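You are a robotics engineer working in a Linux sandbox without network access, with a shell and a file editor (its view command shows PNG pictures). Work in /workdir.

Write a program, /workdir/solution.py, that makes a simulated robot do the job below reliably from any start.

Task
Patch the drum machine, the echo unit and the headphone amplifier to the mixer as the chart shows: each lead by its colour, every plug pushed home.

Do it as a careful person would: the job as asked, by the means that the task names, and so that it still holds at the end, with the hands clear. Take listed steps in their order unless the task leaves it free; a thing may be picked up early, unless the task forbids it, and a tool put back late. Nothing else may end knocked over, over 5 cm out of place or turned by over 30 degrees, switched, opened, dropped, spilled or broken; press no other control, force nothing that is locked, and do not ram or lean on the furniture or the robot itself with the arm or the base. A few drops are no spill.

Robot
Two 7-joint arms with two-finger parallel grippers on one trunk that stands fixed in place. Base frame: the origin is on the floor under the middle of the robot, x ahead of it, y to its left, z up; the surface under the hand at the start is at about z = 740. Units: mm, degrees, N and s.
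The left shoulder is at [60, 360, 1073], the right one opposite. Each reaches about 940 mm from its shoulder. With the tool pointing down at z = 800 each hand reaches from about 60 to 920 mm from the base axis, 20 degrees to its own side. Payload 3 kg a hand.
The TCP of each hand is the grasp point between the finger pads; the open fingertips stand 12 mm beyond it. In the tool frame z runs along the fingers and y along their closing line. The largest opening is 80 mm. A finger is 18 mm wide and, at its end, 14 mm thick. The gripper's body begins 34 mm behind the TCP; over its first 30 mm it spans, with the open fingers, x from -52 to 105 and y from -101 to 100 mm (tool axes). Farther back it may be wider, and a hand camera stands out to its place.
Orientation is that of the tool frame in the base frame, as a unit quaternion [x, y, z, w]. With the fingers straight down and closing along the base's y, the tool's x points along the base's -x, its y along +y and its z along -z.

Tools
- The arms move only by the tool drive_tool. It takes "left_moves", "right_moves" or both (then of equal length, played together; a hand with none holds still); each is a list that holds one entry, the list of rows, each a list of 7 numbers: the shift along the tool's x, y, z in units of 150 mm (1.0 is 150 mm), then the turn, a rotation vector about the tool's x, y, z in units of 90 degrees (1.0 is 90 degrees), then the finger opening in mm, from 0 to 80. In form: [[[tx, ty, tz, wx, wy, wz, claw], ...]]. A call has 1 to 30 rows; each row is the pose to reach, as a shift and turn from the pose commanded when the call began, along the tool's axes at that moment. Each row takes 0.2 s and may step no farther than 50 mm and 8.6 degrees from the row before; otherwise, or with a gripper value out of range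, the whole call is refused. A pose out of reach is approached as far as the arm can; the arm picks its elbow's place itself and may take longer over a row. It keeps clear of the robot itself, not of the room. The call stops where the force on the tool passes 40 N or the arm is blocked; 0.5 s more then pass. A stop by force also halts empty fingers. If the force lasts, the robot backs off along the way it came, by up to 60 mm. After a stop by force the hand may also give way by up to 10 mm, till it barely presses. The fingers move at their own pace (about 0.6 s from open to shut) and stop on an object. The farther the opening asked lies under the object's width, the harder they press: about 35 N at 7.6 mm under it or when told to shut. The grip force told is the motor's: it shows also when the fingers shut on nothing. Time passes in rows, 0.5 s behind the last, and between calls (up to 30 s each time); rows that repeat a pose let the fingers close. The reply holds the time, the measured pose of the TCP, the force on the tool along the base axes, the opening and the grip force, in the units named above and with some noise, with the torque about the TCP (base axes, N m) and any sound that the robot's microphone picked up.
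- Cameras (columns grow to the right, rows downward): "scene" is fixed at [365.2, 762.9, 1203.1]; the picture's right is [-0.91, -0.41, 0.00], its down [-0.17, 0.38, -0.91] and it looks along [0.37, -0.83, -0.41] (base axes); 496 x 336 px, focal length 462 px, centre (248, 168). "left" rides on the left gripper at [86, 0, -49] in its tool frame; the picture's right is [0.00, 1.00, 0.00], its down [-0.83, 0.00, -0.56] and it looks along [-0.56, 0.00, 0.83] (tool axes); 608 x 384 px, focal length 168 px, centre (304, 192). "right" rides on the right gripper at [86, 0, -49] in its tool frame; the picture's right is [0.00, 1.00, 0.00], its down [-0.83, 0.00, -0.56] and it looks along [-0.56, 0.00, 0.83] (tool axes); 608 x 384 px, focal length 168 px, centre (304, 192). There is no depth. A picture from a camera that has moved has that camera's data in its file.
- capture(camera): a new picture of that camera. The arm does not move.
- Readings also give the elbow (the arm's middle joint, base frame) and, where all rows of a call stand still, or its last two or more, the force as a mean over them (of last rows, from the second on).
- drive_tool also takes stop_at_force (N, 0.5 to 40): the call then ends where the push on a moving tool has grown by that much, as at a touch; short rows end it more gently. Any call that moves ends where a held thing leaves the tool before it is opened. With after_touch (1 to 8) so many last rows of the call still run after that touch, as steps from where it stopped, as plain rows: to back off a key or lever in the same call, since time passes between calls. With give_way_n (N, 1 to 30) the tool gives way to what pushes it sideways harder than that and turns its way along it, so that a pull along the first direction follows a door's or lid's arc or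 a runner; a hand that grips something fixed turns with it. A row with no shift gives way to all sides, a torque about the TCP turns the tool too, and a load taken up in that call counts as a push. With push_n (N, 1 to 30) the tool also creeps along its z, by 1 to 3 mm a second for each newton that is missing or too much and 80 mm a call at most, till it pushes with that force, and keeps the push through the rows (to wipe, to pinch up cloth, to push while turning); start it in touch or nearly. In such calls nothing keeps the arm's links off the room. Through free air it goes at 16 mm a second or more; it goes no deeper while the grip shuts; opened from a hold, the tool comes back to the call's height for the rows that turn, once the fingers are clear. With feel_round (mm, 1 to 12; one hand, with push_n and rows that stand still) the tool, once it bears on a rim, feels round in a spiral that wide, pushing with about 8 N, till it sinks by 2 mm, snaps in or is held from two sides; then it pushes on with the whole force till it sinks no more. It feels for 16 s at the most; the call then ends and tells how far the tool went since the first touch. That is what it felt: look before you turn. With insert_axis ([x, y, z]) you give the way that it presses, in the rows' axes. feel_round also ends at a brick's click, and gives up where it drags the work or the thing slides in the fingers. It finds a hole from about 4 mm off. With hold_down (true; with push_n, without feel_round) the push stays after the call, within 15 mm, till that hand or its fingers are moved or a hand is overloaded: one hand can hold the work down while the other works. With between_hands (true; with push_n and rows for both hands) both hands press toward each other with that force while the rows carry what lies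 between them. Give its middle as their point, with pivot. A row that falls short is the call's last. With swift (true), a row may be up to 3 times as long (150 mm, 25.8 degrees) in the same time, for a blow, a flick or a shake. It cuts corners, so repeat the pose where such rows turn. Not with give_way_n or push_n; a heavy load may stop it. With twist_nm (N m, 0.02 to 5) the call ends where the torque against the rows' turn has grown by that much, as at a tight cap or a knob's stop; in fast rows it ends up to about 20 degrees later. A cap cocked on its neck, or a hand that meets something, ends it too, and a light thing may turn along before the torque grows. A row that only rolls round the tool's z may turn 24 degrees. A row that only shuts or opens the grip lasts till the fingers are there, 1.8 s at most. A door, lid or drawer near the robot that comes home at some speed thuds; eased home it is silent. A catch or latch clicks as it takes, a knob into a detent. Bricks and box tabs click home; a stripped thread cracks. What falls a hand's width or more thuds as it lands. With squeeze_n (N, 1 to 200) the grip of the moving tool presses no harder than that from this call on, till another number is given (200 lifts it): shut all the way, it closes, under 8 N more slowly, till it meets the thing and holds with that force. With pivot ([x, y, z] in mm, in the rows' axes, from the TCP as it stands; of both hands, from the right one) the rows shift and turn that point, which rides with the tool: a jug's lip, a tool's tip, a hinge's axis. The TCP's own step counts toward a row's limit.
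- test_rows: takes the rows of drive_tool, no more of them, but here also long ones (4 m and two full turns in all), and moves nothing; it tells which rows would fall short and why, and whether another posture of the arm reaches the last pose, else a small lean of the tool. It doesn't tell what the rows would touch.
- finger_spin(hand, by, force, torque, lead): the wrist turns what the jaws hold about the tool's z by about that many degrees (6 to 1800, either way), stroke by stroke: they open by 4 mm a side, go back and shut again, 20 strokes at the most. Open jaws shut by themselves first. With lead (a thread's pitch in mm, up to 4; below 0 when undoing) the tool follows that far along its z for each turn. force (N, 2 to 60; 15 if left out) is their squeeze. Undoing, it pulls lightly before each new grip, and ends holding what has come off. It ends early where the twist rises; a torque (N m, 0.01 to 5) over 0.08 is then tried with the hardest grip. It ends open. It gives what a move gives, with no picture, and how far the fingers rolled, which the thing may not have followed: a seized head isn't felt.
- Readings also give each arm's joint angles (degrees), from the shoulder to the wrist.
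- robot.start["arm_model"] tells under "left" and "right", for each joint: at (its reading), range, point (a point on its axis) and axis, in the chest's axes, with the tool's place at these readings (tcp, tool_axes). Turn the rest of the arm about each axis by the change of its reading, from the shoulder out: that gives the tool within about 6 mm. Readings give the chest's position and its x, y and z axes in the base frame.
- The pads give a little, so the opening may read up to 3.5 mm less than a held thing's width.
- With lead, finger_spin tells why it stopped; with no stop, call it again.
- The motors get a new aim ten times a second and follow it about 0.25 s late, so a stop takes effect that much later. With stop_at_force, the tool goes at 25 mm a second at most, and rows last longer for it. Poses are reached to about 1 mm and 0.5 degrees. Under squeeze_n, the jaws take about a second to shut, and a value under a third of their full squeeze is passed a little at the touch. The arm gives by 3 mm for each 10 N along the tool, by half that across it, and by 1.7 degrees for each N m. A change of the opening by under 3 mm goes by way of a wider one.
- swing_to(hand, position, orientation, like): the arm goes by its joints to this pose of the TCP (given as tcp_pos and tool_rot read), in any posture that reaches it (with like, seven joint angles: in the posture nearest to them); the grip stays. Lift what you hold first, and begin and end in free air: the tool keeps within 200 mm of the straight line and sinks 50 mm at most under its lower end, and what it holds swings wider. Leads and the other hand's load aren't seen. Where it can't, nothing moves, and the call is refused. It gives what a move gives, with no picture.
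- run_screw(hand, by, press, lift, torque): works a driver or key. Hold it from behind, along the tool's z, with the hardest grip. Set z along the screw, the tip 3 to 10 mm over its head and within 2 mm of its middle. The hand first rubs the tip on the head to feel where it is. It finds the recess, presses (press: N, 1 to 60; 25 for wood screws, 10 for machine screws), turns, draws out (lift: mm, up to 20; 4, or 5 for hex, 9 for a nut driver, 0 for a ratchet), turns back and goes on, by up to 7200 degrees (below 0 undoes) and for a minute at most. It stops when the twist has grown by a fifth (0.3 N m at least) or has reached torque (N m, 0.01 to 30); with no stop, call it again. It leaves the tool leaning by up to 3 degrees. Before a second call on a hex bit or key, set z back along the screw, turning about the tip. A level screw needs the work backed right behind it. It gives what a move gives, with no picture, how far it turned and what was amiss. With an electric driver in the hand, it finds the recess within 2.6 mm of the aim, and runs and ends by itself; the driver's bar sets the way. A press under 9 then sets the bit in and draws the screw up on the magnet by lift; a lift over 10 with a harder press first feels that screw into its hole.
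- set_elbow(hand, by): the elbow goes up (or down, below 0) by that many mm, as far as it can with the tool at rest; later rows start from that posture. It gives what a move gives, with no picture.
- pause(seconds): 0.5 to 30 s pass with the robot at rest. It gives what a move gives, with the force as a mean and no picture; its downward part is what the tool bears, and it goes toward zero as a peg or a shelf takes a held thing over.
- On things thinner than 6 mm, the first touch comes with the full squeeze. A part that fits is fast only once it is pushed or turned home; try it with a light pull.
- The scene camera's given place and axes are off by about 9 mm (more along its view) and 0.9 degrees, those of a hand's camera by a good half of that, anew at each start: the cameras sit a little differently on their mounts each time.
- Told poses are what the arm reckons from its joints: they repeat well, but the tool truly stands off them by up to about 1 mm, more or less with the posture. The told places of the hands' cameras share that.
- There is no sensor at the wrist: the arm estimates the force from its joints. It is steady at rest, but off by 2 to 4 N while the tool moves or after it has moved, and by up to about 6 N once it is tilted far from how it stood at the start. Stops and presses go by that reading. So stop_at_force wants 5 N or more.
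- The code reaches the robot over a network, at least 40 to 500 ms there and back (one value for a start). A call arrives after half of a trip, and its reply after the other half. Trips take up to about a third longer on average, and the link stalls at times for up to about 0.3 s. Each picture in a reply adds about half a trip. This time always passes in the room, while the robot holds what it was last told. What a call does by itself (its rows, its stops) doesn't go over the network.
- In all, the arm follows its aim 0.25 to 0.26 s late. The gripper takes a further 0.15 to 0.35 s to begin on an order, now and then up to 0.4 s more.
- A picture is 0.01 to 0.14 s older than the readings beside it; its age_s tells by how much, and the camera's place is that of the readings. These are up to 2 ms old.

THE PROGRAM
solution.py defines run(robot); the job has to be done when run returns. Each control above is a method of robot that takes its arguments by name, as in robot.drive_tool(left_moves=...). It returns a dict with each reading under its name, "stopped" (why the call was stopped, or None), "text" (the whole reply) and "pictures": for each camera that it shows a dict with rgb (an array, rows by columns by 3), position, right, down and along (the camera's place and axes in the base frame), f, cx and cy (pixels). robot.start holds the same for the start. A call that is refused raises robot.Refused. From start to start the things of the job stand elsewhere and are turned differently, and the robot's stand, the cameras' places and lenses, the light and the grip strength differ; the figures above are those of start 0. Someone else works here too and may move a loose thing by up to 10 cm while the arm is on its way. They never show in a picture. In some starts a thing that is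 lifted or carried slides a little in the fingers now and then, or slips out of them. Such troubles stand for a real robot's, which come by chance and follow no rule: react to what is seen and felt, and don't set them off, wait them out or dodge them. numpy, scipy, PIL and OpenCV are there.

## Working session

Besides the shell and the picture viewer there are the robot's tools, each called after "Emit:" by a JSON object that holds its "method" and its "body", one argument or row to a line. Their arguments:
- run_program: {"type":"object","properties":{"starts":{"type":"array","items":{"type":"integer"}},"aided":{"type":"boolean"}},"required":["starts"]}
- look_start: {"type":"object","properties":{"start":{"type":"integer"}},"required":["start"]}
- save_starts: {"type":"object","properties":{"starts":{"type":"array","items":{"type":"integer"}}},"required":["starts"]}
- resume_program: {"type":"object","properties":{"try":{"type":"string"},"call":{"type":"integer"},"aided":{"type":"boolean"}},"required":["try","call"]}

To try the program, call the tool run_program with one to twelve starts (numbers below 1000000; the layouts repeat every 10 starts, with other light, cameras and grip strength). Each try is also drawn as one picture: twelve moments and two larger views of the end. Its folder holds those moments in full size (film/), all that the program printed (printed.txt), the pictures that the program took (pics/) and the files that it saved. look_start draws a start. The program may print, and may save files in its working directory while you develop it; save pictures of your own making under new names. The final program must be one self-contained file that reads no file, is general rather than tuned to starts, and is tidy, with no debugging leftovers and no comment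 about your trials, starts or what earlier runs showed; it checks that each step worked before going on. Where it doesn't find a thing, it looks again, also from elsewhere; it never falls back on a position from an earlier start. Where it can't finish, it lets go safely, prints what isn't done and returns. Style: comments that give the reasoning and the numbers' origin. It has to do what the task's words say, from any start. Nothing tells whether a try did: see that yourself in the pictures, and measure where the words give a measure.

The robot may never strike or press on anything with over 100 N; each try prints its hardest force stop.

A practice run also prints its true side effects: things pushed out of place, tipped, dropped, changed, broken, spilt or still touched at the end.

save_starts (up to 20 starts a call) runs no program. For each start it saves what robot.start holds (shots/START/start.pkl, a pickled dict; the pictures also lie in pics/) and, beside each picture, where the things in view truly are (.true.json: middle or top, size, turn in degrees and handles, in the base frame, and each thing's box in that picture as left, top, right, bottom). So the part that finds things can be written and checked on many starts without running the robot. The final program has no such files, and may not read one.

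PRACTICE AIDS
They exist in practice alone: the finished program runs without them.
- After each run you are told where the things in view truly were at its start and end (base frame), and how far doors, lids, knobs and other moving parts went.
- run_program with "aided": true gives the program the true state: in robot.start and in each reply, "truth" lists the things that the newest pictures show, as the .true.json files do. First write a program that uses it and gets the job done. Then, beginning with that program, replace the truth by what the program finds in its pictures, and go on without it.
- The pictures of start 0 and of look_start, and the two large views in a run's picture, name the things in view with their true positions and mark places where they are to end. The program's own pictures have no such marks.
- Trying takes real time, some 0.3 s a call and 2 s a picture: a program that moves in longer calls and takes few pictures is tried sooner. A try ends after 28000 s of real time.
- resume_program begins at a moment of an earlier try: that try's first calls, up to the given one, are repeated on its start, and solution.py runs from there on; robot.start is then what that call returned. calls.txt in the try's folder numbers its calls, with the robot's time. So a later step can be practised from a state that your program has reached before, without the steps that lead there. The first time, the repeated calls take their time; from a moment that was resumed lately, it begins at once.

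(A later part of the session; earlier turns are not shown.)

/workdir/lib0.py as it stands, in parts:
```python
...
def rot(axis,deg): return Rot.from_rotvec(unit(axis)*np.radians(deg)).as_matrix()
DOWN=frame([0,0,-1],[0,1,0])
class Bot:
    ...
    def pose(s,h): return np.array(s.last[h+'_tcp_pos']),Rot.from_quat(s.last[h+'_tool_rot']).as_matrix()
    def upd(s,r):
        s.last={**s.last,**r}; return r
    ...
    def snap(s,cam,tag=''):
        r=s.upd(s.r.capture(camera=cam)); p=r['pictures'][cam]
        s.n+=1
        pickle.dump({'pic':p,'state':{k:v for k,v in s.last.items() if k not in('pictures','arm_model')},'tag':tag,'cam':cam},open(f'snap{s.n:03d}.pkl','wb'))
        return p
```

View /workdir/v/a.png

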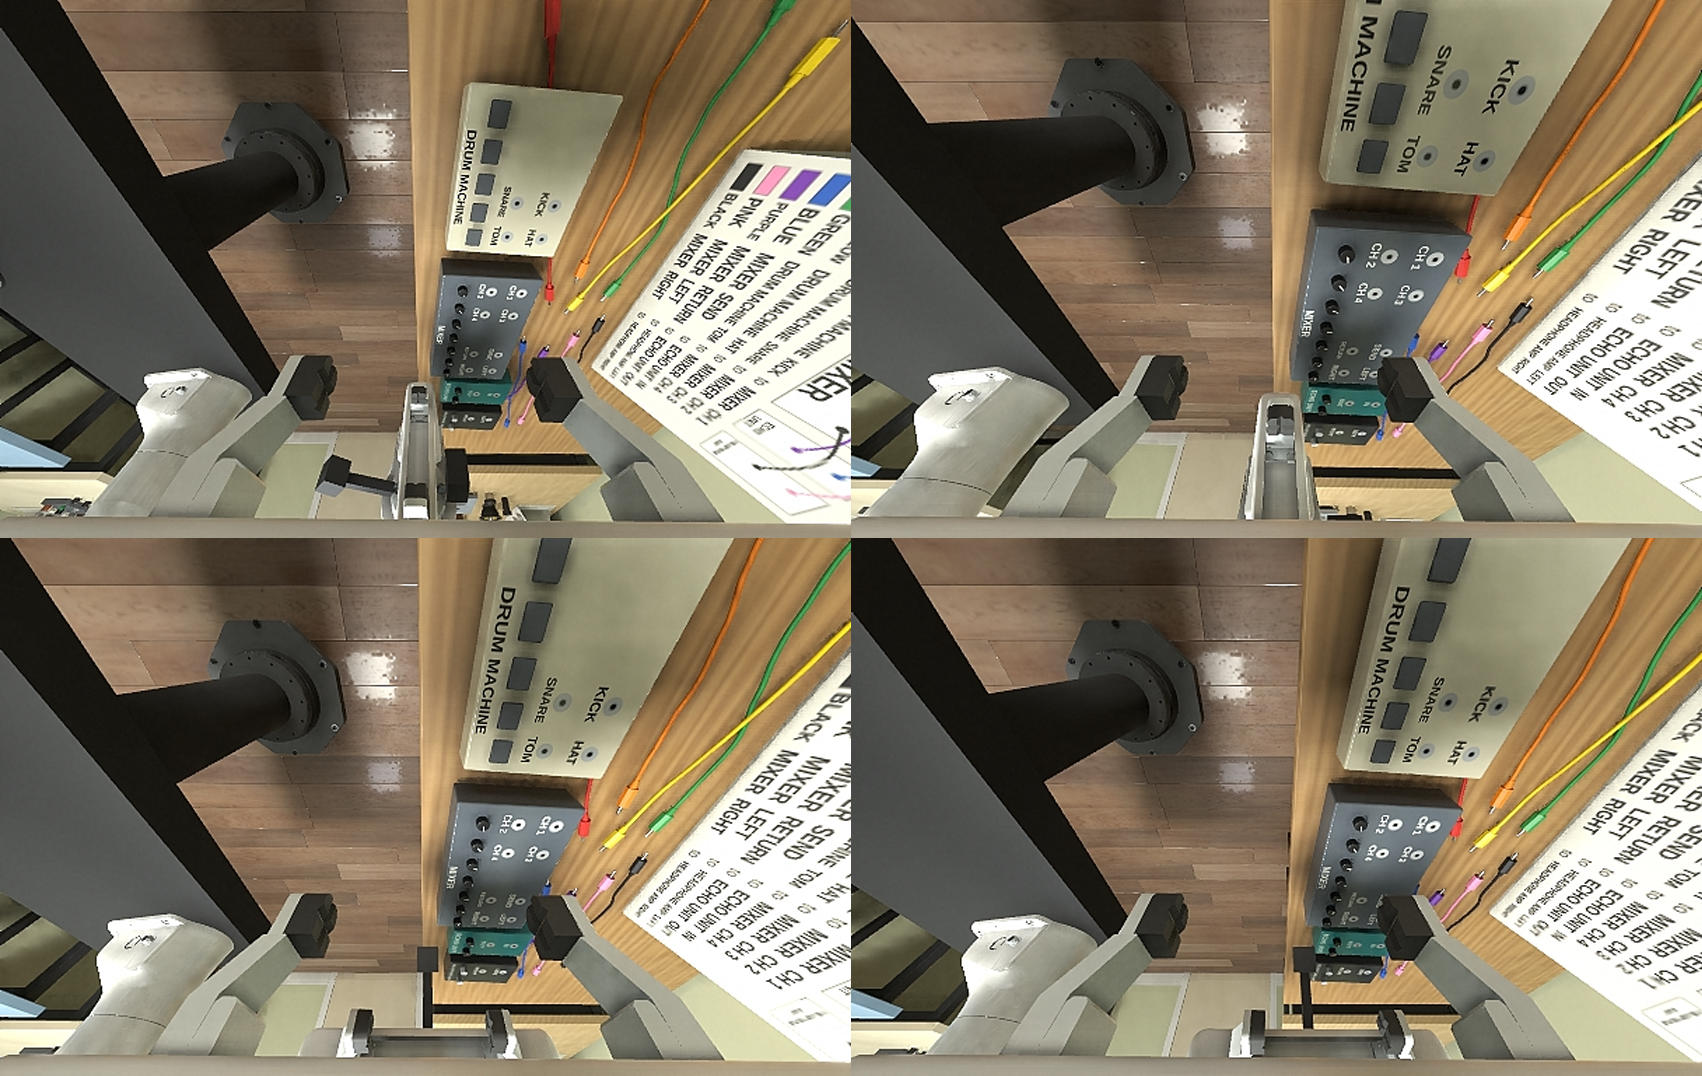

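View /workdir/v/b.png

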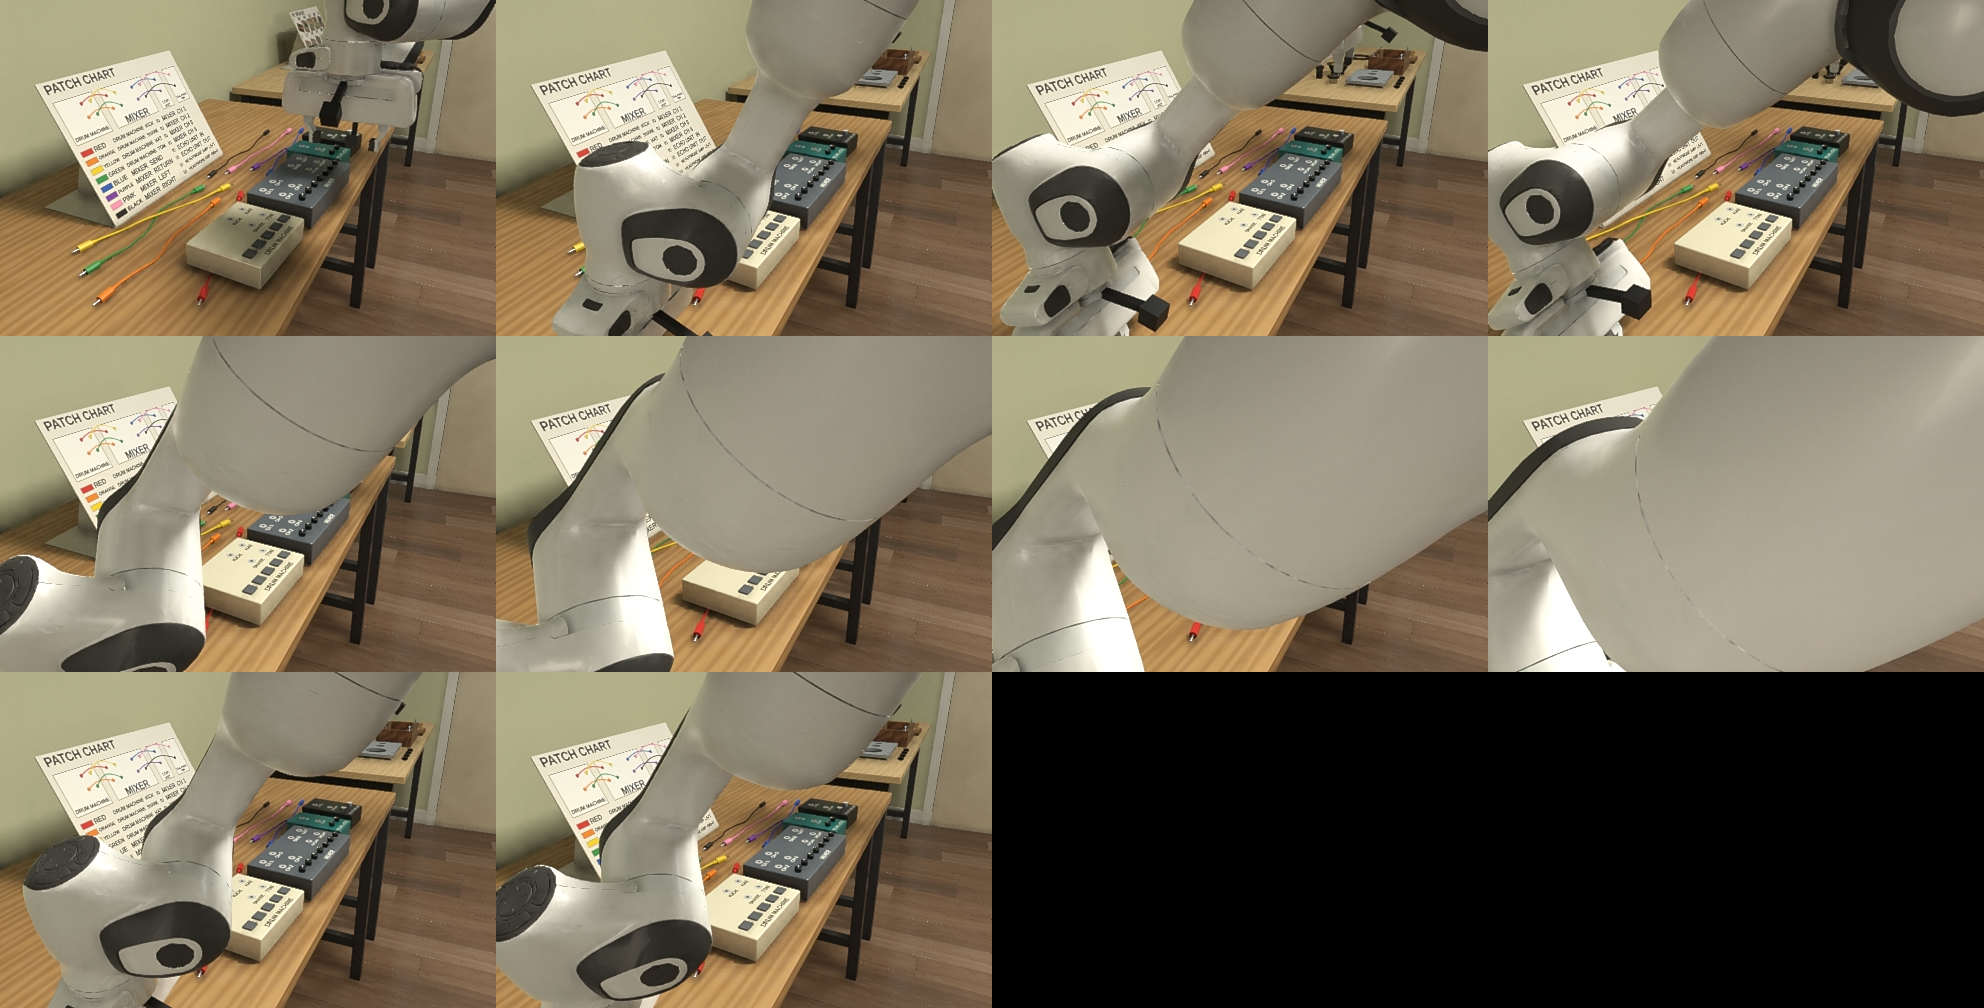

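```bash
cd /workdir; cat >> lib0.py <<'E'
    def move2(s,targets,step=45,astep=8.3,hold=0,**kw):
        # targets: {hand:(p,R)}
        while True:
            D={};n=1
            for h,(p,R) in targets.items():
                p0,R0=s.pose(h); d=R0.T@(np.asarray(p,float)-p0); w=Rot.from_matrix(R0.T@R).as_rotvec(degrees=True)
                D[h]=(d,w); n=max(n,int(np.ceil(max(np.linalg.norm(d)/step,np.linalg.norm(w)/astep))))
            m=min(n,30-hold); a={}
            for h,(d,w) in D.items():
                rows=[[float(x) for x in (*(d*k/n/150),*(w*k/n/90),s.claw[h])] for k in range(1,m+1)]
                a[h+'_moves']=[rows+[rows[-1]]*hold]
            r=s.upd(s.r.drive_tool(**a,**kw))
            if m==n or r['stopped']: break
        for h,(p,R) in targets.items():
            e=np.linalg.norm(s.pose(h)[0]-p)
            if r['stopped'] or e>3: print('move2',h,p,'stopped',r['stopped'],'err',e,s.pose(h)[0])
        return r
def ori(yaw,pitch,roll=0):
    # yaw about base z; pitch>0: fingers lean to the camera's side (camera high)
    return rot([0,0,1],yaw)@DOWN@rot([0,1,0],pitch)@rot([1,0,0],roll)
E
cat lib0.py > solution.py; cat >> solution.py <<'E'
def run(robot):
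    b=Bot(robot)
    V=[(([680,260,900],ori(0,15)),([680,-240,900],ori(0,15))),
       (([690,90,900],ori(0,15)),([690,-420,900],ori(0,15))),
       (([790,240,900],ori(0,0)),([790,-260,900],ori(0,0))),
       (([720,150,880],ori(-80,10)),([720,-330,880],ori(80,10))),
       (([700,230,920],ori(60,10,-15)),([700,-300,920],ori(-60,10,15))),
       (([640,150,860],ori(0,-15)),([640,-300,860],ori(0,-15))),
       (([740,30,930],ori(0,0)),([740,-450,930],ori(0,0))),
       (([740,350,930],ori(0,0)),([740,-130,930],ori(0,0))),
       ]
    for l,r in V:
        b.move2({'left':l,'right':r},hold=1)
        b.snap('left'); b.snap('right')
E
```

```text
(no output)
```

Emit:
{"method": "run_program", "body": {
  "starts": [0,1,2,3,4,5,6,7,8,9],
  "aided": true
}}

```text
start 0: the program ran to its end; ended at 21 s after 24 calls; force stops 0; side effects: none; picture: runs/004_start0/film.png
truly, at the start (base frame, mm): red patch lead middle [716.0, 115.0, 743.0]; red jack plug middle [669.0, 277.0, 747.0], turned 109.0 degrees; red jack plug middle [763.0, -48.0, 746.0], turned -1.0 degrees; orange patch lead middle [800.0, 170.0, 743.0]; orange jack plug middle [803.0, 339.0, 746.0], turned 178.0 degrees; orange jack plug middle [797.0, 1.0, 746.0], turned 0.0 degrees; yellow patch lead middle [871.0, 90.0, 745.0]; yellow jack plug middle [928.0, 249.0, 746.0], turned 165.0 degrees; yellow jack plug middle [811.0, -69.0, 746.0], turned -19.0 degrees; green patch lead middle [870.0, 127.0, 743.0]; green jack plug middle [871.0, 293.0, 746.0], turned -21.0 degrees; green jack plug middle [860.0, -39.0, 746.0], turned -47.0 degrees; blue patch lead middle [767.0, -347.0, 744.0]; blue jack plug middle [749.0, -179.0, 746.0], turned -178.0 degrees; blue jack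 plug middle [783.0, -515.0, 746.0], turned -6.0 degrees; purple patch lead middle [766.0, -368.0, 743.0]
truly, at the end (base frame, mm): red patch lead middle [716.0, 115.0, 743.0]; red jack plug middle [669.0, 277.0, 747.0], turned 109.0 degrees; red jack plug middle [763.0, -48.0, 746.0], turned -1.0 degrees; orange patch lead middle [800.0, 170.0, 743.0]; orange jack plug middle [803.0, 339.0, 746.0], turned 178.0 degrees; orange jack plug middle [797.0, 1.0, 746.0], turned 0.0 degrees; yellow patch lead middle [871.0, 90.0, 745.0]; yellow jack plug middle [928.0, 249.0, 746.0], turned 165.0 degrees; yellow jack plug middle [811.0, -69.0, 746.0], turned -19.0 degrees; green patch lead middle [870.0, 127.0, 743.0]; green jack plug middle [871.0, 293.0, 746.0], turned -21.0 degrees; green jack plug middle [860.0, -39.0, 746.0], turned -47.0 degrees; blue patch lead middle [767.0, -347.0, 744.0]; blue jack plug middle [749.0, -179.0, 746.0], turned -178.0 degrees; blue jack plug middle [783.0, -515.0, 746.0], turned -6.0 degrees; purple patch lead middle [766.0, -368.0, 743.0]

start 1: the program ran to its end; ended at 22 s after 24 calls; force stops 0; side effects: none; picture: runs/004_start1/film.png
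truly, at the start (base frame, mm): red jack plug middle [673.0, 257.0, 747.0], turned 104.0 degrees; red jack plug middle [742.0, -74.0, 746.0], turned 22.0 degrees; orange patch lead middle [751.0, 181.0, 743.0]; orange jack plug middle [721.0, 348.0, 746.0], turned -171.0 degrees; orange jack plug middle [781.0, 15.0, 746.0], turned 30.0 degrees; yellow patch lead middle [791.0, 172.0, 743.0]; yellow jack plug middle [759.0, 338.0, 746.0], turned -170.0 degrees; yellow jack plug middle [823.0, 6.0, 746.0], turned 12.0 degrees; green patch lead middle [870.0, 151.0, 743.0]; green jack plug middle [878.0, 320.0, 746.0], turned -179.0 degrees; green jack plug middle [862.0, -17.0, 746.0], turned 177.0 degrees; blue patch lead middle [757.0, -365.0, 743.0]; blue jack plug middle [749.0, -196.0, 746.0], turned 2.0 degrees; blue jack plug middle [765.0, -534.0, 746.0], turned -19.0 degrees; purple patch lead middle [806.0, -343.0, 743.0]; purple jack plug middle [810.0, -174.0, 746.0], turned 15.0 degrees
truly, at the end (base frame, mm): red patch lead middle [708.0, 92.0, 743.0]; red jack plug middle [673.0, 257.0, 747.0], turned 104.0 degrees; red jack plug middle [742.0, -74.0, 746.0], turned 22.0 degrees; orange patch lead middle [751.0, 181.0, 743.0]; orange jack plug middle [721.0, 348.0, 746.0], turned -171.0 degrees; orange jack plug middle [781.0, 15.0, 746.0], turned 30.0 degrees; yellow patch lead middle [791.0, 172.0, 743.0]; yellow jack plug middle [759.0, 338.0, 746.0], turned -170.0 degrees; yellow jack plug middle [823.0, 6.0, 746.0], turned 12.0 degrees; green patch lead middle [870.0, 151.0, 743.0]; green jack plug middle [878.0, 320.0, 746.0], turned -179.0 degrees; green jack plug middle [862.0, -17.0, 746.0], turned 177.0 degrees; blue patch lead middle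 [757.0, -365.0, 743.0]; blue jack plug middle [749.0, -196.0, 746.0], turned 2.0 degrees; blue jack plug middle [765.0, -534.0, 746.0], turned -19.0 degrees; purple patch lead middle [806.0, -343.0, 743.0]

start 2: the program ran to its end; ended at 31 s after 24 calls; force stops 0; side effects: none; picture: runs/004_start2/film.png
truly, at the start (base frame, mm): red patch lead middle [742.0, 176.0, 743.0]; red jack plug middle [732.0, 345.0, 746.0], turned 164.0 degrees; red jack plug middle [753.0, 7.0, 746.0], turned 5.0 degrees; orange patch lead middle [783.0, 195.0, 743.0]; orange jack plug middle [771.0, 364.0, 746.0], turned -177.0 degrees; orange jack plug middle [795.0, 27.0, 746.0], turned 5.0 degrees; yellow patch lead middle [825.0, 225.0, 743.0]; yellow jack plug middle [824.0, 394.0, 746.0], turned 180.0 degrees; yellow jack plug middle [827.0, 56.0, 746.0], turned 1.0 degrees; green patch lead middle [868.0, 207.0, 743.0]; green jack plug middle [878.0, 376.0, 746.0], turned 180.0 degrees; green jack plug middle [857.0, 39.0, 746.0], turned 176.0 degrees; blue patch lead middle [745.0, -238.0, 743.0]; blue jack plug middle [746.0, -407.0, 746.0], turned -21.0 degrees; purple patch lead middle [776.0, -307.0, 743.0]; purple jack plug middle [783.0, -138.0, 746.0], turned 14.0 degrees
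truly, at the end (base frame, mm): red patch lead middle [742.0, 176.0, 743.0]; red jack plug middle [732.0, 345.0, 746.0], turned 164.0 degrees; red jack plug middle [753.0, 7.0, 746.0], turned 5.0 degrees; orange patch lead middle [783.0, 195.0, 743.0]; orange jack plug middle [771.0, 364.0, 746.0], turned -177.0 degrees; orange jack plug middle [795.0, 27.0, 746.0], turned 5.0 degrees; yellow patch lead middle [825.0, 225.0, 743.0]; yellow jack plug middle [824.0, 394.0, 746.0], turned 180.0 degrees; yellow jack plug middle [827.0, 56.0, 746.0], turned 1.0 degrees; green patch lead middle [868.0, 207.0, 743.0]; green jack plug middle [878.0, 376.0, 746.0], turned 180.0 degrees; green jack plug middle [857.0, 39.0, 746.0], turned 176.0 degrees; blue patch lead middle [745.0, -238.0, 743.0]; blue jack plug middle [743.0, -69.0, 746.0], turned 0.0 degrees; blue jack plug middle [746.0, -407.0, 746.0], turned -21.0 degrees; purple patch lead middle [776.0, -307.0, 743.0]

start 3: the program ran to its end; ended at 28 s after 24 calls; force stops 0; side effects: none; picture: runs/004_start3/film.png
truly, at the start (base frame, mm): red patch lead middle [729.0, 273.0, 743.0]; red jack plug middle [704.0, 440.0, 746.0], turned 8.0 degrees; red jack plug middle [753.0, 106.0, 746.0], turned 179.0 degrees; orange patch lead middle [787.0, 228.0, 743.0]; orange jack plug middle [780.0, 397.0, 746.0], turned -178.0 degrees; orange jack plug middle [795.0, 59.0, 746.0], turned 4.0 degrees; yellow patch lead middle [825.0, 245.0, 743.0]; yellow jack plug middle [822.0, 414.0, 746.0], turned -180.0 degrees; yellow jack plug middle [828.0, 76.0, 746.0], turned 2.0 degrees; green patch lead middle [890.0, 248.0, 743.0]; green jack plug middle [909.0, 416.0, 746.0], turned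 177.0 degrees; green jack plug middle [871.0, 80.0, 746.0], turned 173.0 degrees; blue patch lead middle [753.0, -259.0, 743.0]; blue jack plug middle [761.0, -91.0, 746.0], turned -3.0 degrees; blue jack plug middle [746.0, -428.0, 746.0], turned -24.0 degrees; purple patch lead middle [778.0, -185.0, 743.0]
truly, at the end (base frame, mm): red patch lead middle [729.0, 273.0, 743.0]; red jack plug middle [704.0, 440.0, 746.0], turned 8.0 degrees; red jack plug middle [753.0, 106.0, 746.0], turned 179.0 degrees; orange patch lead middle [787.0, 228.0, 743.0]; orange jack plug middle [780.0, 397.0, 746.0], turned -178.0 degrees; orange jack plug middle [795.0, 59.0, 746.0], turned 4.0 degrees; yellow patch lead middle [825.0, 245.0, 743.0]; yellow jack plug middle [822.0, 414.0, 746.0], turned -180.0 degrees; yellow jack plug middle [828.0, 76.0, 746.0], turned 2.0 degrees; green patch lead middle [890.0, 248.0, 743.0]; green jack plug middle [909.0, 416.0, 746.0], turned 177.0 degrees; green jack plug middle [871.0, 80.0, 746.0], turned 173.0 degrees; blue patch lead middle [753.0, -259.0, 743.0]; blue jack plug middle [761.0, -91.0, 746.0], turned -3.0 degrees; blue jack plug middle [746.0, -428.0, 746.0], turned -24.0 degrees; purple patch lead middle [778.0, -185.0, 743.0]

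start 4: the program ran to its end; ended at 24 s after 24 calls; force stops 0; side effects: none; picture: runs/004_start4/film.png
truly, at the start (base frame, mm): red patch lead middle [758.0, 233.0, 743.0]; red jack plug middle [756.0, 402.0, 746.0], turned 179.0 degrees; red jack plug middle [761.0, 64.0, 746.0], turned 179.0 degrees; orange patch lead middle [796.0, 239.0, 743.0]; orange jack plug middle [796.0, 408.0, 746.0], turned 179.0 degrees; orange jack plug middle [796.0, 70.0, 746.0], turned 1.0 degrees; yellow patch lead middle [836.0, 221.0, 743.0]; yellow jack plug middle [842.0, 390.0, 746.0], turned 178.0 degrees; yellow jack plug middle [831.0, 52.0, 746.0], turned -1.0 degrees; green patch lead middle [901.0, 194.0, 743.0]; green jack plug middle [931.0, 360.0, 746.0], turned 173.0 degrees; green jack plug middle [872.0, 27.0, 746.0], turned 170.0 degrees; blue patch lead middle [758.0, -248.0, 744.0]; blue jack plug middle [764.0, -79.0, 746.0], turned 167.0 degrees; blue jack plug middle [762.0, -417.0, 746.0], turned -72.0 degrees; purple patch lead middle [790.0, -187.0, 743.0]
truly, at the end (base frame, mm): red patch lead middle [758.0, 233.0, 743.0]; red jack plug middle [756.0, 402.0, 746.0], turned 179.0 degrees; red jack plug middle [761.0, 64.0, 746.0], turned 179.0 degrees; orange patch lead middle [796.0, 239.0, 743.0]; orange jack plug middle [796.0, 408.0, 746.0], turned 179.0 degrees; orange jack plug middle [796.0, 70.0, 746.0], turned 1.0 degrees; yellow patch lead middle [836.0, 221.0, 743.0]; yellow jack plug middle [842.0, 390.0, 746.0], turned 178.0 degrees; yellow jack plug middle [831.0, 52.0, 746.0], turned -1.0 degrees; green patch lead middle [901.0, 194.0, 743.0]; green jack plug middle [931.0, 360.0, 746.0],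 turned 173.0 degrees; green jack plug middle [872.0, 27.0, 746.0], turned 170.0 degrees; blue patch lead middle [758.0, -248.0, 744.0]; blue jack plug middle [764.0, -79.0, 746.0], turned 167.0 degrees; blue jack plug middle [762.0, -417.0, 746.0], turned -72.0 degrees; purple patch lead middle [790.0, -187.0, 743.0]

start 5: the program ran to its end; ended at 33 s after 24 calls; force stops 0; side effects: none; picture: runs/004_start5/film.png
truly, at the start (base frame, mm): red patch lead middle [747.0, 113.0, 743.0]; red jack plug middle [740.0, 282.0, 746.0], turned -179.0 degrees; red jack plug middle [755.0, -55.0, 746.0], turned -179.0 degrees; orange patch lead middle [782.0, 63.0, 743.0]; orange jack plug middle [779.0, 232.0, 746.0], turned -180.0 degrees; orange jack plug middle [785.0, -106.0, 746.0], turned 2.0 degrees; yellow patch lead middle [828.0, 120.0, 743.0]; yellow jack plug middle [822.0, 289.0, 746.0], turned -179.0 degrees; yellow jack plug middle [835.0, -49.0, 746.0], turned 3.0 degrees; green patch lead middle [877.0, 42.0, 743.0]; green jack plug middle [913.0, 207.0, 746.0], turned 171.0 degrees; green jack plug middle [841.0, -123.0, 746.0], turned 167.0 degrees; blue patch lead middle [742.0, -374.0, 743.0]; blue jack plug middle [758.0, -205.0, 746.0], turned -6.0 degrees; blue jack plug middle [726.0, -542.0, 746.0], turned -27.0 degrees; purple patch lead middle [823.0, -275.0, 745.0]
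truly, at the end (base frame, mm): red patch lead middle [747.0, 113.0, 743.0]; red jack plug middle [740.0, 282.0, 746.0], turned -179.0 degrees; red jack plug middle [755.0, -55.0, 746.0], turned -179.0 degrees; orange patch lead middle [782.0, 63.0, 743.0]; orange jack plug middle [779.0, 232.0, 746.0], turned -180.0 degrees; orange jack plug middle [785.0, -106.0, 746.0], turned 2.0 degrees; yellow patch lead middle [828.0, 120.0, 743.0]; yellow jack plug middle [822.0, 289.0, 746.0], turned -179.0 degrees; yellow jack plug middle [835.0, -49.0, 746.0], turned 3.0 degrees; green patch lead middle [877.0, 42.0, 743.0]; green jack plug middle [913.0, 207.0, 746.0], turned 171.0 degrees; green jack plug middle [841.0, -123.0, 746.0], turned 167.0 degrees; blue patch lead middle [742.0, -374.0, 743.0]; blue jack plug middle [758.0, -205.0, 746.0], turned -6.0 degrees; blue jack plug middle [726.0, -542.0, 746.0], turned -27.0 degrees; purple patch lead middle [823.0, -275.0, 745.0]

start 6: the program ran to its end; ended at 23 s after 24 calls; force stops 0; side effects: none; picture: runs/004_start6/film.png
truly, at the start (base frame, mm): red patch lead middle [765.0, 168.0, 743.0]; red jack plug middle [765.0, 337.0, 746.0], turned 178.0 degrees; red jack plug middle [766.0, -1.0, 746.0], turned 178.0 degrees; orange patch lead middle [783.0, 88.0, 743.0]; orange jack plug middle [792.0, 257.0, 746.0], turned 176.0 degrees; orange jack plug middle [773.0, -80.0, 746.0], turned -2.0 degrees; yellow patch lead middle [812.0, 189.0, 743.0]; yellow jack plug middle [807.0, 358.0, 746.0], turned -179.0 degrees; yellow jack plug middle [816.0, 20.0, 746.0], turned 3.0 degrees; green patch lead middle [874.0, 150.0, 743.0]; green jack plug middle [874.0, 319.0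, 746.0], turned -177.0 degrees; green jack plug middle [873.0, -19.0, 746.0], turned 179.0 degrees; blue patch lead middle [770.0, -332.0, 744.0]; blue jack plug middle [769.0, -163.0, 746.0], turned 26.0 degrees; blue jack plug middle [777.0, -501.0, 746.0], turned -86.0 degrees; purple patch lead middle [799.0, -326.0, 743.0]
truly, at the end (base frame, mm): red patch lead middle [765.0, 168.0, 743.0]; red jack plug middle [765.0, 337.0, 746.0], turned 178.0 degrees; red jack plug middle [766.0, -1.0, 746.0], turned 178.0 degrees; orange patch lead middle [783.0, 88.0, 743.0]; orange jack plug middle [792.0, 257.0, 746.0], turned 176.0 degrees; orange jack plug middle [773.0, -80.0, 746.0], turned -2.0 degrees; yellow patch lead middle [812.0, 189.0, 743.0]; yellow jack plug middle [807.0, 358.0, 746.0], turned -179.0 degrees; yellow jack plug middle [816.0, 20.0, 746.0], turned 3.0 degrees; green patch lead middle [874.0, 150.0, 743.0]; green jack plug middle [874.0, 319.0, 746.0], turned -177.0 degrees; green jack plug middle [873.0, -19.0, 746.0], turned 179.0 degrees; blue patch lead middle [770.0, -332.0, 744.0]; blue jack plug middle [769.0, -163.0, 746.0], turned 26.0 degrees; blue jack plug middle [777.0, -501.0, 746.0], turned -86.0 degrees; purple patch lead middle [799.0, -326.0, 743.0]

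start 7: the program ran to its end; ended at 21 s after 24 calls; force stops 0; side effects: none; picture: runs/004_start7/film.png
truly, at the start (base frame, mm): red patch lead middle [738.0, 54.0, 743.0]; red jack plug middle [725.0, 222.0, 746.0], turned -177.0 degrees; red jack plug middle [752.0, -114.0, 746.0], turned -177.0 degrees; orange patch lead middle [791.0, 72.0, 744.0]; orange jack plug middle [811.0, 237.0, 746.0], turned -126.0 degrees; orange jack plug middle [795.0, -97.0, 746.0], turned -3.0 degrees; yellow patch lead middle [846.0, 72.0, 743.0]; yellow jack plug middle [848.0, 241.0, 746.0], turned 179.0 degrees; yellow jack plug middle [845.0, -97.0, 746.0], turned 1.0 degrees; green patch lead middle [791.0, 141.0, 743.0]; green jack plug middle [770.0, 308.0, 746.0], turned -54.0 degrees; green jack plug middle [817.0, -25.0, 746.0], turned -148.0 degrees; blue patch lead middle [728.0, -418.0, 743.0]; blue jack plug middle [736.0, -249.0, 746.0], turned -3.0 degrees; blue jack plug middle [721.0, -586.0, 746.0], turned -24.0 degrees; purple patch lead middle [787.0, -401.0, 743.0]
truly, at the end (base frame, mm): red patch lead middle [738.0, 54.0, 743.0]; red jack plug middle [725.0, 222.0, 746.0], turned -177.0 degrees; red jack plug middle [752.0, -114.0, 746.0], turned -177.0 degrees; orange patch lead middle [791.0, 72.0, 744.0]; orange jack plug middle [811.0, 237.0, 746.0], turned -126.0 degrees; orange jack plug middle [795.0, -97.0, 746.0], turned -3.0 degrees; yellow patch lead middle [846.0, 72.0, 743.0]; yellow jack plug middle [848.0, 241.0, 746.0], turned 179.0 degrees; yellow jack plug middle [845.0, -97.0, 746.0], turned 1.0 degrees; green patch lead middle [791.0, 141.0, 743.0]; green jack plug middle [770.0, 308.0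, 746.0], turned -54.0 degrees; green jack plug middle [817.0, -25.0, 746.0], turned -148.0 degrees; blue patch lead middle [728.0, -418.0, 743.0]; blue jack plug middle [736.0, -249.0, 746.0], turned -3.0 degrees; blue jack plug middle [721.0, -586.0, 746.0], turned -24.0 degrees; purple patch lead middle [787.0, -401.0, 743.0]

start 8: the program ran to its end; ended at 28 s after 24 calls; force stops 0; side effects: none; picture: runs/004_start8/film.png
truly, at the start (base frame, mm): red patch lead middle [730.0, 147.0, 743.0]; red jack plug middle [717.0, 316.0, 746.0], turned -166.0 degrees; red jack plug middle [742.0, -21.0, 746.0], turned 6.0 degrees; orange patch lead middle [807.0, 110.0, 744.0]; orange jack plug middle [804.0, 279.0, 746.0], turned -89.0 degrees; orange jack plug middle [811.0, -59.0, 746.0], turned -165.0 degrees; yellow patch lead middle [808.0, 192.0, 743.0]; yellow jack plug middle [785.0, 360.0, 746.0], turned -171.0 degrees; yellow jack plug middle [831.0, 25.0, 746.0], turned -41.0 degrees; green patch lead middle [855.0, 102.0, 743.0]; green jack plug middle [855.0, 271.0, 746.0], turned -177.0 degrees; green jack plug middle [855.0, -67.0, 746.0], turned 180.0 degrees; blue patch lead middle [746.0, -341.0, 743.0]; blue jack plug middle [763.0, -173.0, 746.0], turned -6.0 degrees; blue jack plug middle [728.0, -509.0, 746.0], turned -28.0 degrees; purple patch lead middle [793.0, -382.0, 743.0]
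truly, at the end (base frame, mm): red patch lead middle [730.0, 147.0, 743.0]; red jack plug middle [717.0, 316.0, 746.0], turned -166.0 degrees; red jack plug middle [742.0, -21.0, 746.0], turned 6.0 degrees; orange patch lead middle [807.0, 110.0, 744.0]; orange jack plug middle [804.0, 279.0, 746.0], turned -89.0 degrees; orange jack plug middle [811.0, -59.0, 746.0], turned -165.0 degrees; yellow patch lead middle [808.0, 192.0, 743.0]; yellow jack plug middle [785.0, 360.0, 746.0], turned -171.0 degrees; yellow jack plug middle [831.0, 25.0, 746.0], turned -41.0 degrees; green patch lead middle [855.0, 102.0, 743.0]; green jack plug middle [855.0, 271.0, 746.0], turned -177.0 degrees; green jack plug middle [855.0, -67.0, 746.0], turned 180.0 degrees; blue patch lead middle [746.0, -341.0, 743.0]; blue jack plug middle [763.0, -173.0, 746.0], turned -6.0 degrees; blue jack plug middle [728.0, -509.0, 746.0], turned -28.0 degrees; purple patch lead middle [793.0, -382.0, 743.0]

start 9: the program ran to its end; ended at 22 s after 24 calls; force stops 0; side effects: none; picture: runs/004_start9/film.png
truly, at the start (base frame, mm): red patch lead middle [733.0, 137.0, 743.0]; red jack plug middle [733.0, 306.0, 746.0], turned 178.0 degrees; red jack plug middle [734.0, -32.0, 746.0], turned 179.0 degrees; orange patch lead middle [774.0, 55.0, 743.0]; orange jack plug middle [794.0, 222.0, 746.0], turned 172.0 degrees; orange jack plug middle [753.0, -113.0, 746.0], turned -6.0 degrees; yellow patch lead middle [825.0, 96.0, 743.0]; yellow jack plug middle [837.0, 265.0, 746.0], turned 175.0 degrees; yellow jack plug middle [812.0, -72.0, 746.0], turned -3.0 degrees; green patch lead middle [884.0, 35.0, 743.0]; green jack plug middle [881.0, 204.0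, 746.0], turned -176.0 degrees; green jack plug middle [887.0, -134.0, 746.0], turned -179.0 degrees; blue patch lead middle [746.0, -383.0, 743.0]; blue jack plug middle [750.0, -214.0, 746.0], turned -2.0 degrees; blue jack plug middle [741.0, -552.0, 746.0], turned -23.0 degrees; purple patch lead middle [788.0, -436.0, 743.0]
truly, at the end (base frame, mm): red patch lead middle [733.0, 137.0, 743.0]; red jack plug middle [733.0, 306.0, 746.0], turned 178.0 degrees; red jack plug middle [734.0, -32.0, 746.0], turned 179.0 degrees; orange patch lead middle [774.0, 55.0, 743.0]; orange jack plug middle [794.0, 222.0, 746.0], turned 172.0 degrees; orange jack plug middle [753.0, -113.0, 746.0], turned -6.0 degrees; yellow patch lead middle [825.0, 96.0, 743.0]; yellow jack plug middle [837.0, 265.0, 746.0], turned 175.0 degrees; yellow jack plug middle [812.0, -72.0, 746.0], turned -3.0 degrees; green patch lead middle [884.0, 35.0, 743.0]; green jack plug middle [881.0, 204.0, 746.0], turned -176.0 degrees; green jack plug middle [887.0, -134.0, 746.0], turned -179.0 degrees; blue patch lead middle [746.0, -383.0, 743.0]; blue jack plug middle [750.0, -214.0, 746.0], turned -2.0 degrees; blue jack plug middle [741.0, -552.0, 746.0], turned -23.0 degrees; purple patch lead middle [788.0, -436.0, 743.0]
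```

```bash
cd /workdir; cat > tools.py <<'E'
import pickle,glob,numpy as np,cv2
from scipy.spatial.transform import Rotation as Rot
np.set_printoptions(precision=2,suppress=True,linewidth=170)
def load(run):
    out=[]
    for f in sorted(glob.glob(f'runs/{run}/snap*.pkl')):
        d=pickle.load(open(f,'rb')); out.append(d)
    return out
def camRT(p): return np.array(p['position'],float),np.column_stack([p['right'],p['down'],p['along']])
def proj(p,X):
    c,R=camRT(p); q=(np.asarray(X,float)-c)@R
    return np.stack([p['cx']+p['f']*q[...,0]/q[...,2],p['cy']+p['f']*q[...,1]/q[...,2]],-1)
def ray(p,uv):
    c,R=camRT(p); uv=np.asarray(uv,float)
    return np.stack([(uv[...,0]-p['cx'])/p['f'],(uv[...,1]-p['cy'])/p['f'],np.ones(uv.shape[:-1])],-1)@R.T
def onz(p,uv,z):
    c,R=camRT(p); d=ray(p,uv); return c+d*((z-c[2])/d[...,2])[...,None]
def ortho(p,z,x0=540,x1=980,y0=-650,y1=500,s=1.):
    xs=np.arange(x1,x0,-s); ys=np.arange(y1,y0,-s)
    X=np.stack(list(np.meshgrid(xs,ys,indexing='ij'))+[np.full((len(xs),len(ys)),float(z))],-1)
    c,R=camRT(p); q=(X-c)@R
    uv=proj(p,X).astype(np.float32)-0.5; uv[q[...,2]<5]=-10
    return cv2.remap(p['rgb'],uv[...,0],uv[...,1],cv2.INTER_CUBIC)
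def save(f,rgb): cv2.imwrite(f,np.ascontiguousarray(rgb[...,::-1]))
E
python3 -c "
from tools import *
S=load('004_start0')
ims=[S[i]['pic']['rgb'] for i in range(16)]
save('v/a.png',np.vstack([np.hstack(ims[i:i+3]) for i in (0,3,6,9)]))
"
```

```text
(no output)
```

View /workdir/v/a.png

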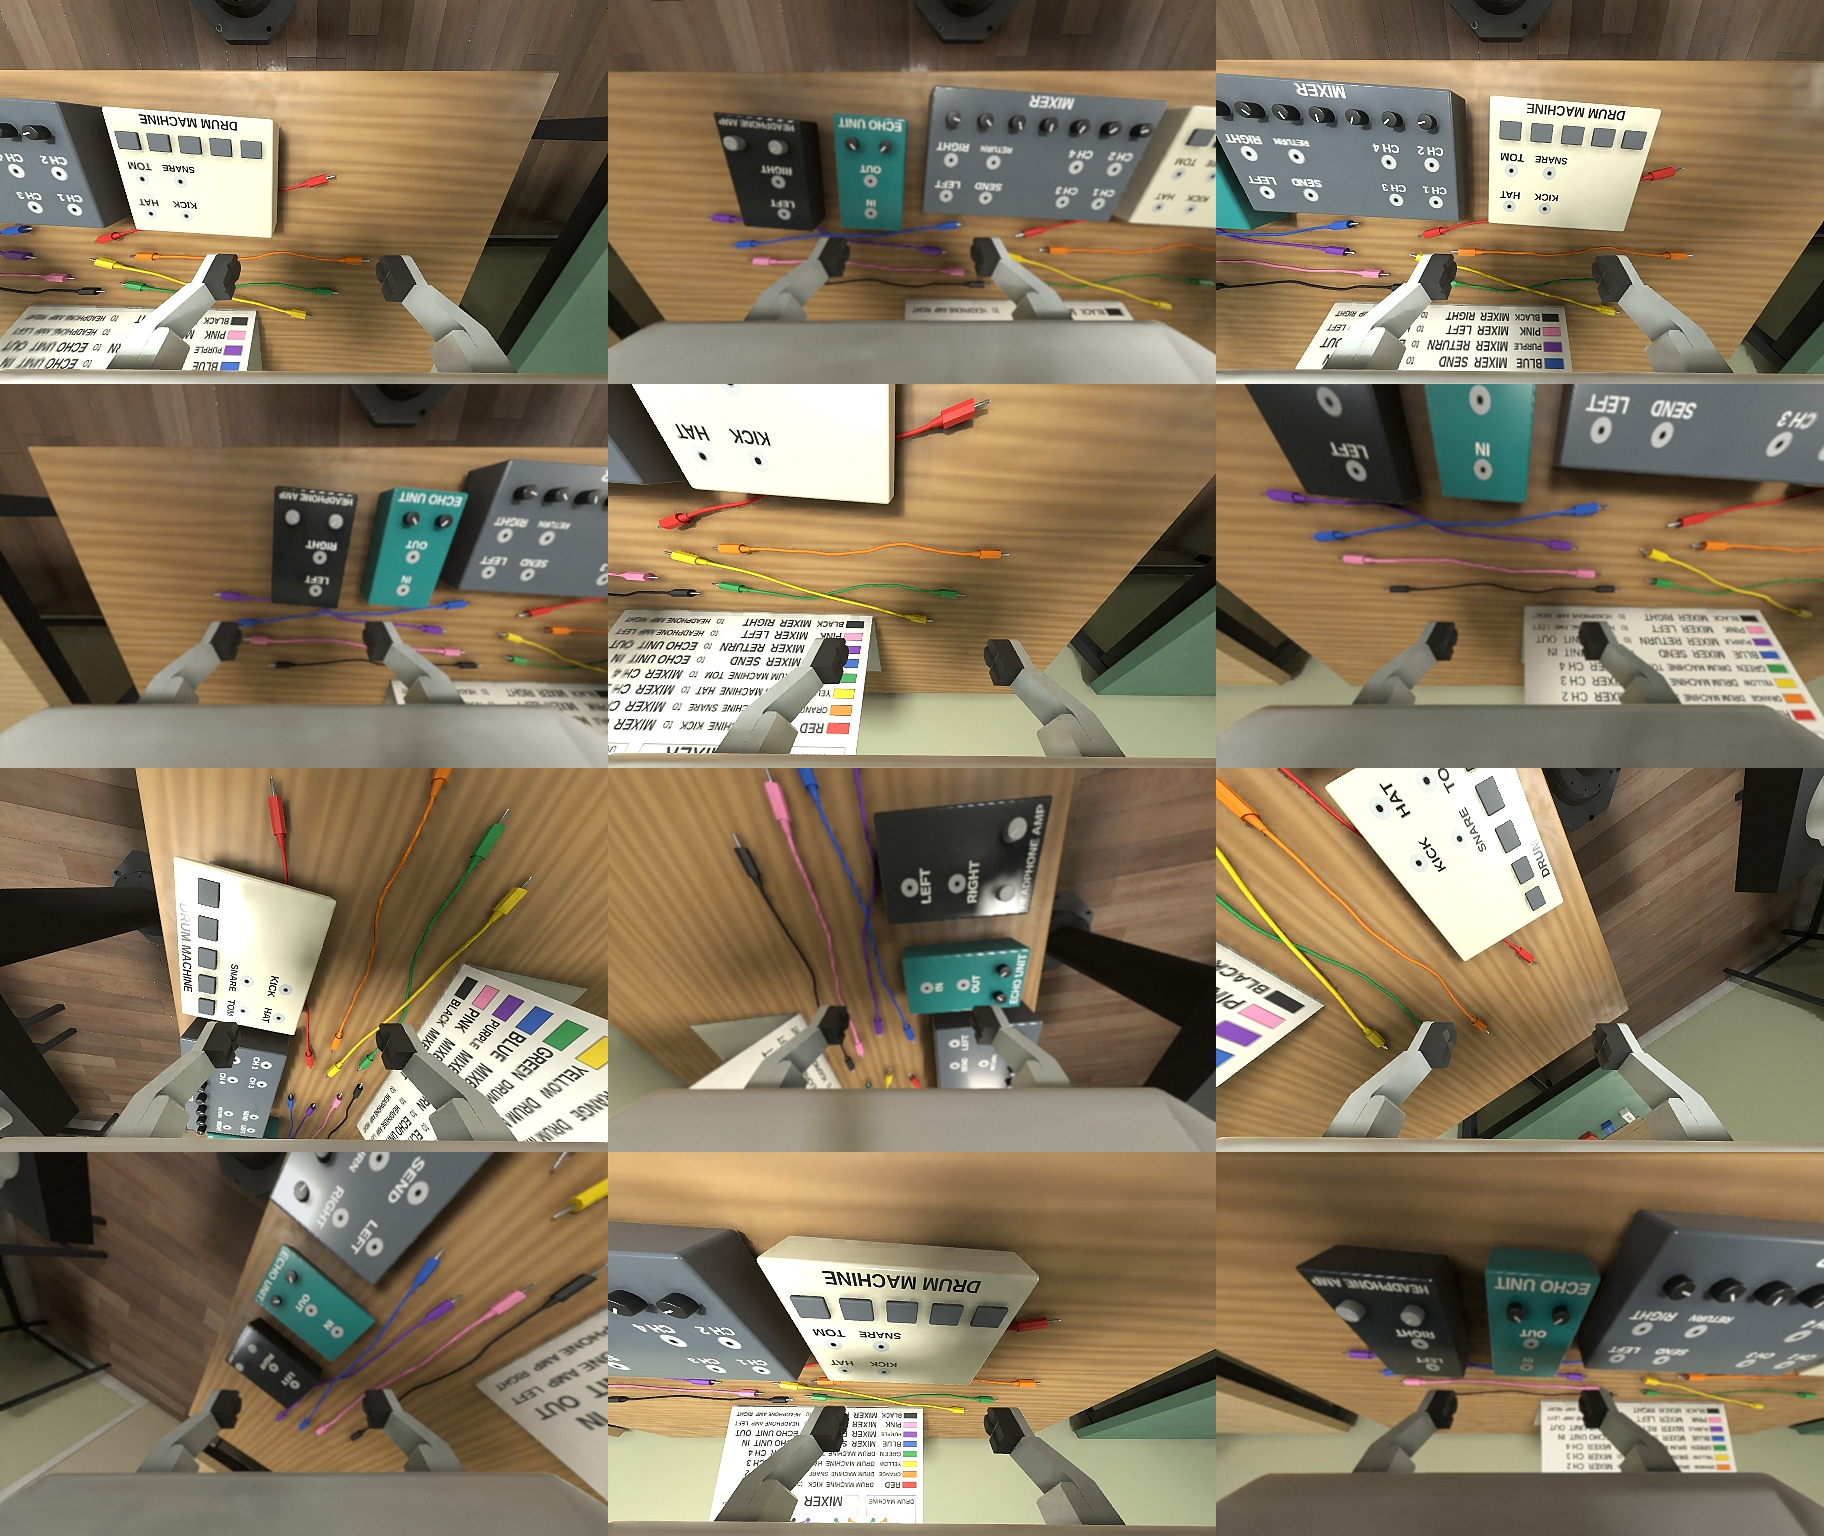

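```bash
cd /workdir; cat > cal0.py <<'E'
from tools import *
from scipy.optimize import least_squares
S=load('004_start0')
pts={1:{'hpR':(779-608,182),'hpL':(784-608,213),'out':(870-608,181),'in':(870-608,213),'R':(951-608,160),'L':(946-608,195),'ret':(993-608,162),'send':(986-608,198),'c4':(1076-608,167),'c3':(1062-608,202),'c2':(1114-608,169),'c1':(1098-608,203)},
 2:{'R':(1248-1216,153),'L':(1267-1216,193),'ret':(1296-1216,156),'send':(1311-1216,195),'c4':(1388-1216,162),'c3':(1396-1216,200),'c2':(1431-1216,164),'c1':(1435-1216,202),'tom':(1511-1216,171),'hat':(1509-1216,207),'snare':(1549-1216,173),'kick':(1545-1216,209)},
 0:{'tom':(142,179),'hat':(151,214),'snare':(180,182),'kick':(187,216),'c4':(44,171),'c3':(35,207),'c2':(86,174),'c1':(75,209)},
 3:{'hpR':(319,557-384),'hpL':(315,590-384),'out':(413,556-384),'in':(403,590-384),'R':(505,535-384),'L':(488,572-384),'ret':(547,538-384),'send':(527,574-384)},
 4:{'hat':(703-608,456-384),'kick':(758-608,461-384)},
 5:{'hpL':(1355-1216,470-384),'in':(1483-1216,469-384),'L':(1600-1216,430-384),'send':(1662-1216,434-384),'c3':(1779-1216,443-384)},
 6:{'kick':(286,990-768),'hat':(279,1018-768),'snare':(247,981-768),'tom':(244,1010-768)},
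 7:{'hpL':(909-608,888-768),'hpR':(957-608,884-768),'in':(927-608,988-768),'out':(963-608,985-768)},
 8:{'hat':(1380-1216,809-768),'kick':(1418-1216,863-768),'snare':(1459-1216,839-768)},
 9:{'send':(418,1193-1152),'L':(374,1247-1152),'R':(340,1217-1152),'out':(311,1310-1152),'in':(337,1332-1152)},
 10:{'tom':(836-608,1344-1152),'snare':(881-608,1347-1152),'hat':(845-608,1370-1152),'kick':(883-608,1372-1152),'c2':(729-608,1344-1152),'c4':(673-608,1341-1152)},
 11:{'hpR':(1423-1216,1343-1152),'out':(1532-1216,1343-1152),'R':(1641-1216,1328-1152),'ret':(1696-1216,1331-1152)}}
names=sorted({k for v in pts.values() for k in v})
def fix(p,x):
    c,R=camRT(p); R2=R@Rot.from_rotvec(x[3:]/100).as_matrix()
    return {**p,'position':c+R@x[:3],'right':R2[:,0],'down':R2[:,1],'along':R2[:,2]}
def ringfit(p,X):
    g=np.arange(-11,11.01,.25); P=X+np.stack(list(np.meshgrid(g,g,indexing='ij'))+[np.zeros((len(g),)*2)],-1)
    uv=proj(p,P).astype(np.float32)-.5
    im=cv2.remap(p['rgb'].astype(np.float32).mean(2),uv[...,0],uv[...,1],cv2.INTER_CUBIC)
    t=np.arange(-5,5.01,.25); r=np.hypot(*np.meshgrid(t,t)); T=cv2.GaussianBlur((r>2.3).astype(np.float32),(0,0),3)
    m=cv2.matchTemplate(im,T,cv2.TM_CCOEFF_NORMED); i,j=np.unravel_index(m.argmax(),m.shape)
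    return proj(p,X+[g[i+20],g[j+20],0]),m.max()
obs=[(i,names.index(k),np.array(uv,float)+.5) for i,v in pts.items() for k,uv in v.items()]
x=np.r_[np.zeros(12),np.concatenate([onz(S[[i for i in pts if k in pts[i]][0]]['pic'],pts[[i for i in pts if k in pts[i]][0]][k],790) for k in names])]
def cam(x,i): return fix(S[i]['pic'],x[:6] if S[i]['cam']=='left' else x[6:12])
def res(x): return np.concatenate([proj(cam(x,i),x[12+3*k:15+3*k])-uv for i,k,uv in obs])
for it in range(3):
    r=least_squares(res,x,loss='soft_l1',f_scale=.3); x=r.x; print(np.sqrt((r.fun**2).mean()),x[:12])
    obs2=[]
    for i,k,uv in obs:
        u,s=ringfit(cam(x,i),x[12+3*k:15+3*k]); obs2.append((i,k,u))
    obs=obs2
X=x[12:].reshape(-1,3)
for n,q in zip(names,X): print(n,q)
e=res(x).reshape(-1,2)
for i in pts: print(i,np.array([e[n] for n,o in enumerate(obs) if o[0]==i]).mean(0),np.array([e[n] for n,o in enumerate(obs) if o[0]==i]).std(0))
pickle.dump(x,open('cal0.pkl','wb'))
J=dict(zip(names,X))
save('v/a.png',np.vstack([ortho(cam(x,2),J['kick'][2],560,780,-20,300,.25),ortho(cam(x,1),J['L'][2],560,780,-260,60,.25)[::1]]))
E
python3 cal0.py
```

```text
3.23491305540378 [-0.98 -3.23  3.95 -0.11 -1.26 -0.78  0.78  1.78 -9.39 -0.76  0.1   0.29]
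0.2216947653615211 [ -1.17  -2.85   2.66  -0.27  -0.98  -0.75   1.07   2.76 -10.3   -0.53   0.06   0.11]
0.2111955384813443 [ -1.14  -2.64   2.8   -0.16  -1.02  -0.77   1.03   2.46 -10.16  -0.67   0.1    0.17]
L [ 681.79 -196.71  790.59]
R [ 638.71 -194.02  790.52]
c1 [692.54  -8.11 790.66]
c2 [649.69  -5.53 790.67]
c3 [690.27 -53.26 790.61]
c4 [647.11 -50.6  790.63]
hat [698.74  75.14 786.23]
hpL [ 708.11 -402.45  785.01]
hpR [ 665.13 -398.2   785.02]
in [ 707.37 -291.04  785.22]
kick [701.72 116.72 785.87]
out [ 664.31 -287.64  785.42]
ret [ 641.62 -145.91  790.55]
send [ 684.61 -148.54  790.43]
snare [659.43 119.65 785.24]
tom [656.68  77.52 785.14]
1 [-0.02 -0.1 ] [0.19 0.2 ]
2 [0.28 0.02] [0.25 0.14]
0 [-0.11 -0.02] [0.14 0.12]
3 [-0.01  0.23] [0.1  0.07]
4 [0.35 0.39] [0.19 0.  ]
5 [ 0.09 -0.16] [0.11 0.2 ]
6 [-0.32 -0.2 ] [0.33 0.17]
7 [ 0.1  -0.01] [0.1  0.12]
8 [-0.15 -0.37] [0.19 0.18]
9 [-0.07 -0.  ] [0.09 0.1 ]
10 [-0.07  0.26] [0.12 0.25]
11 [-0.13 -0.  ] [0.22 0.  ]
```

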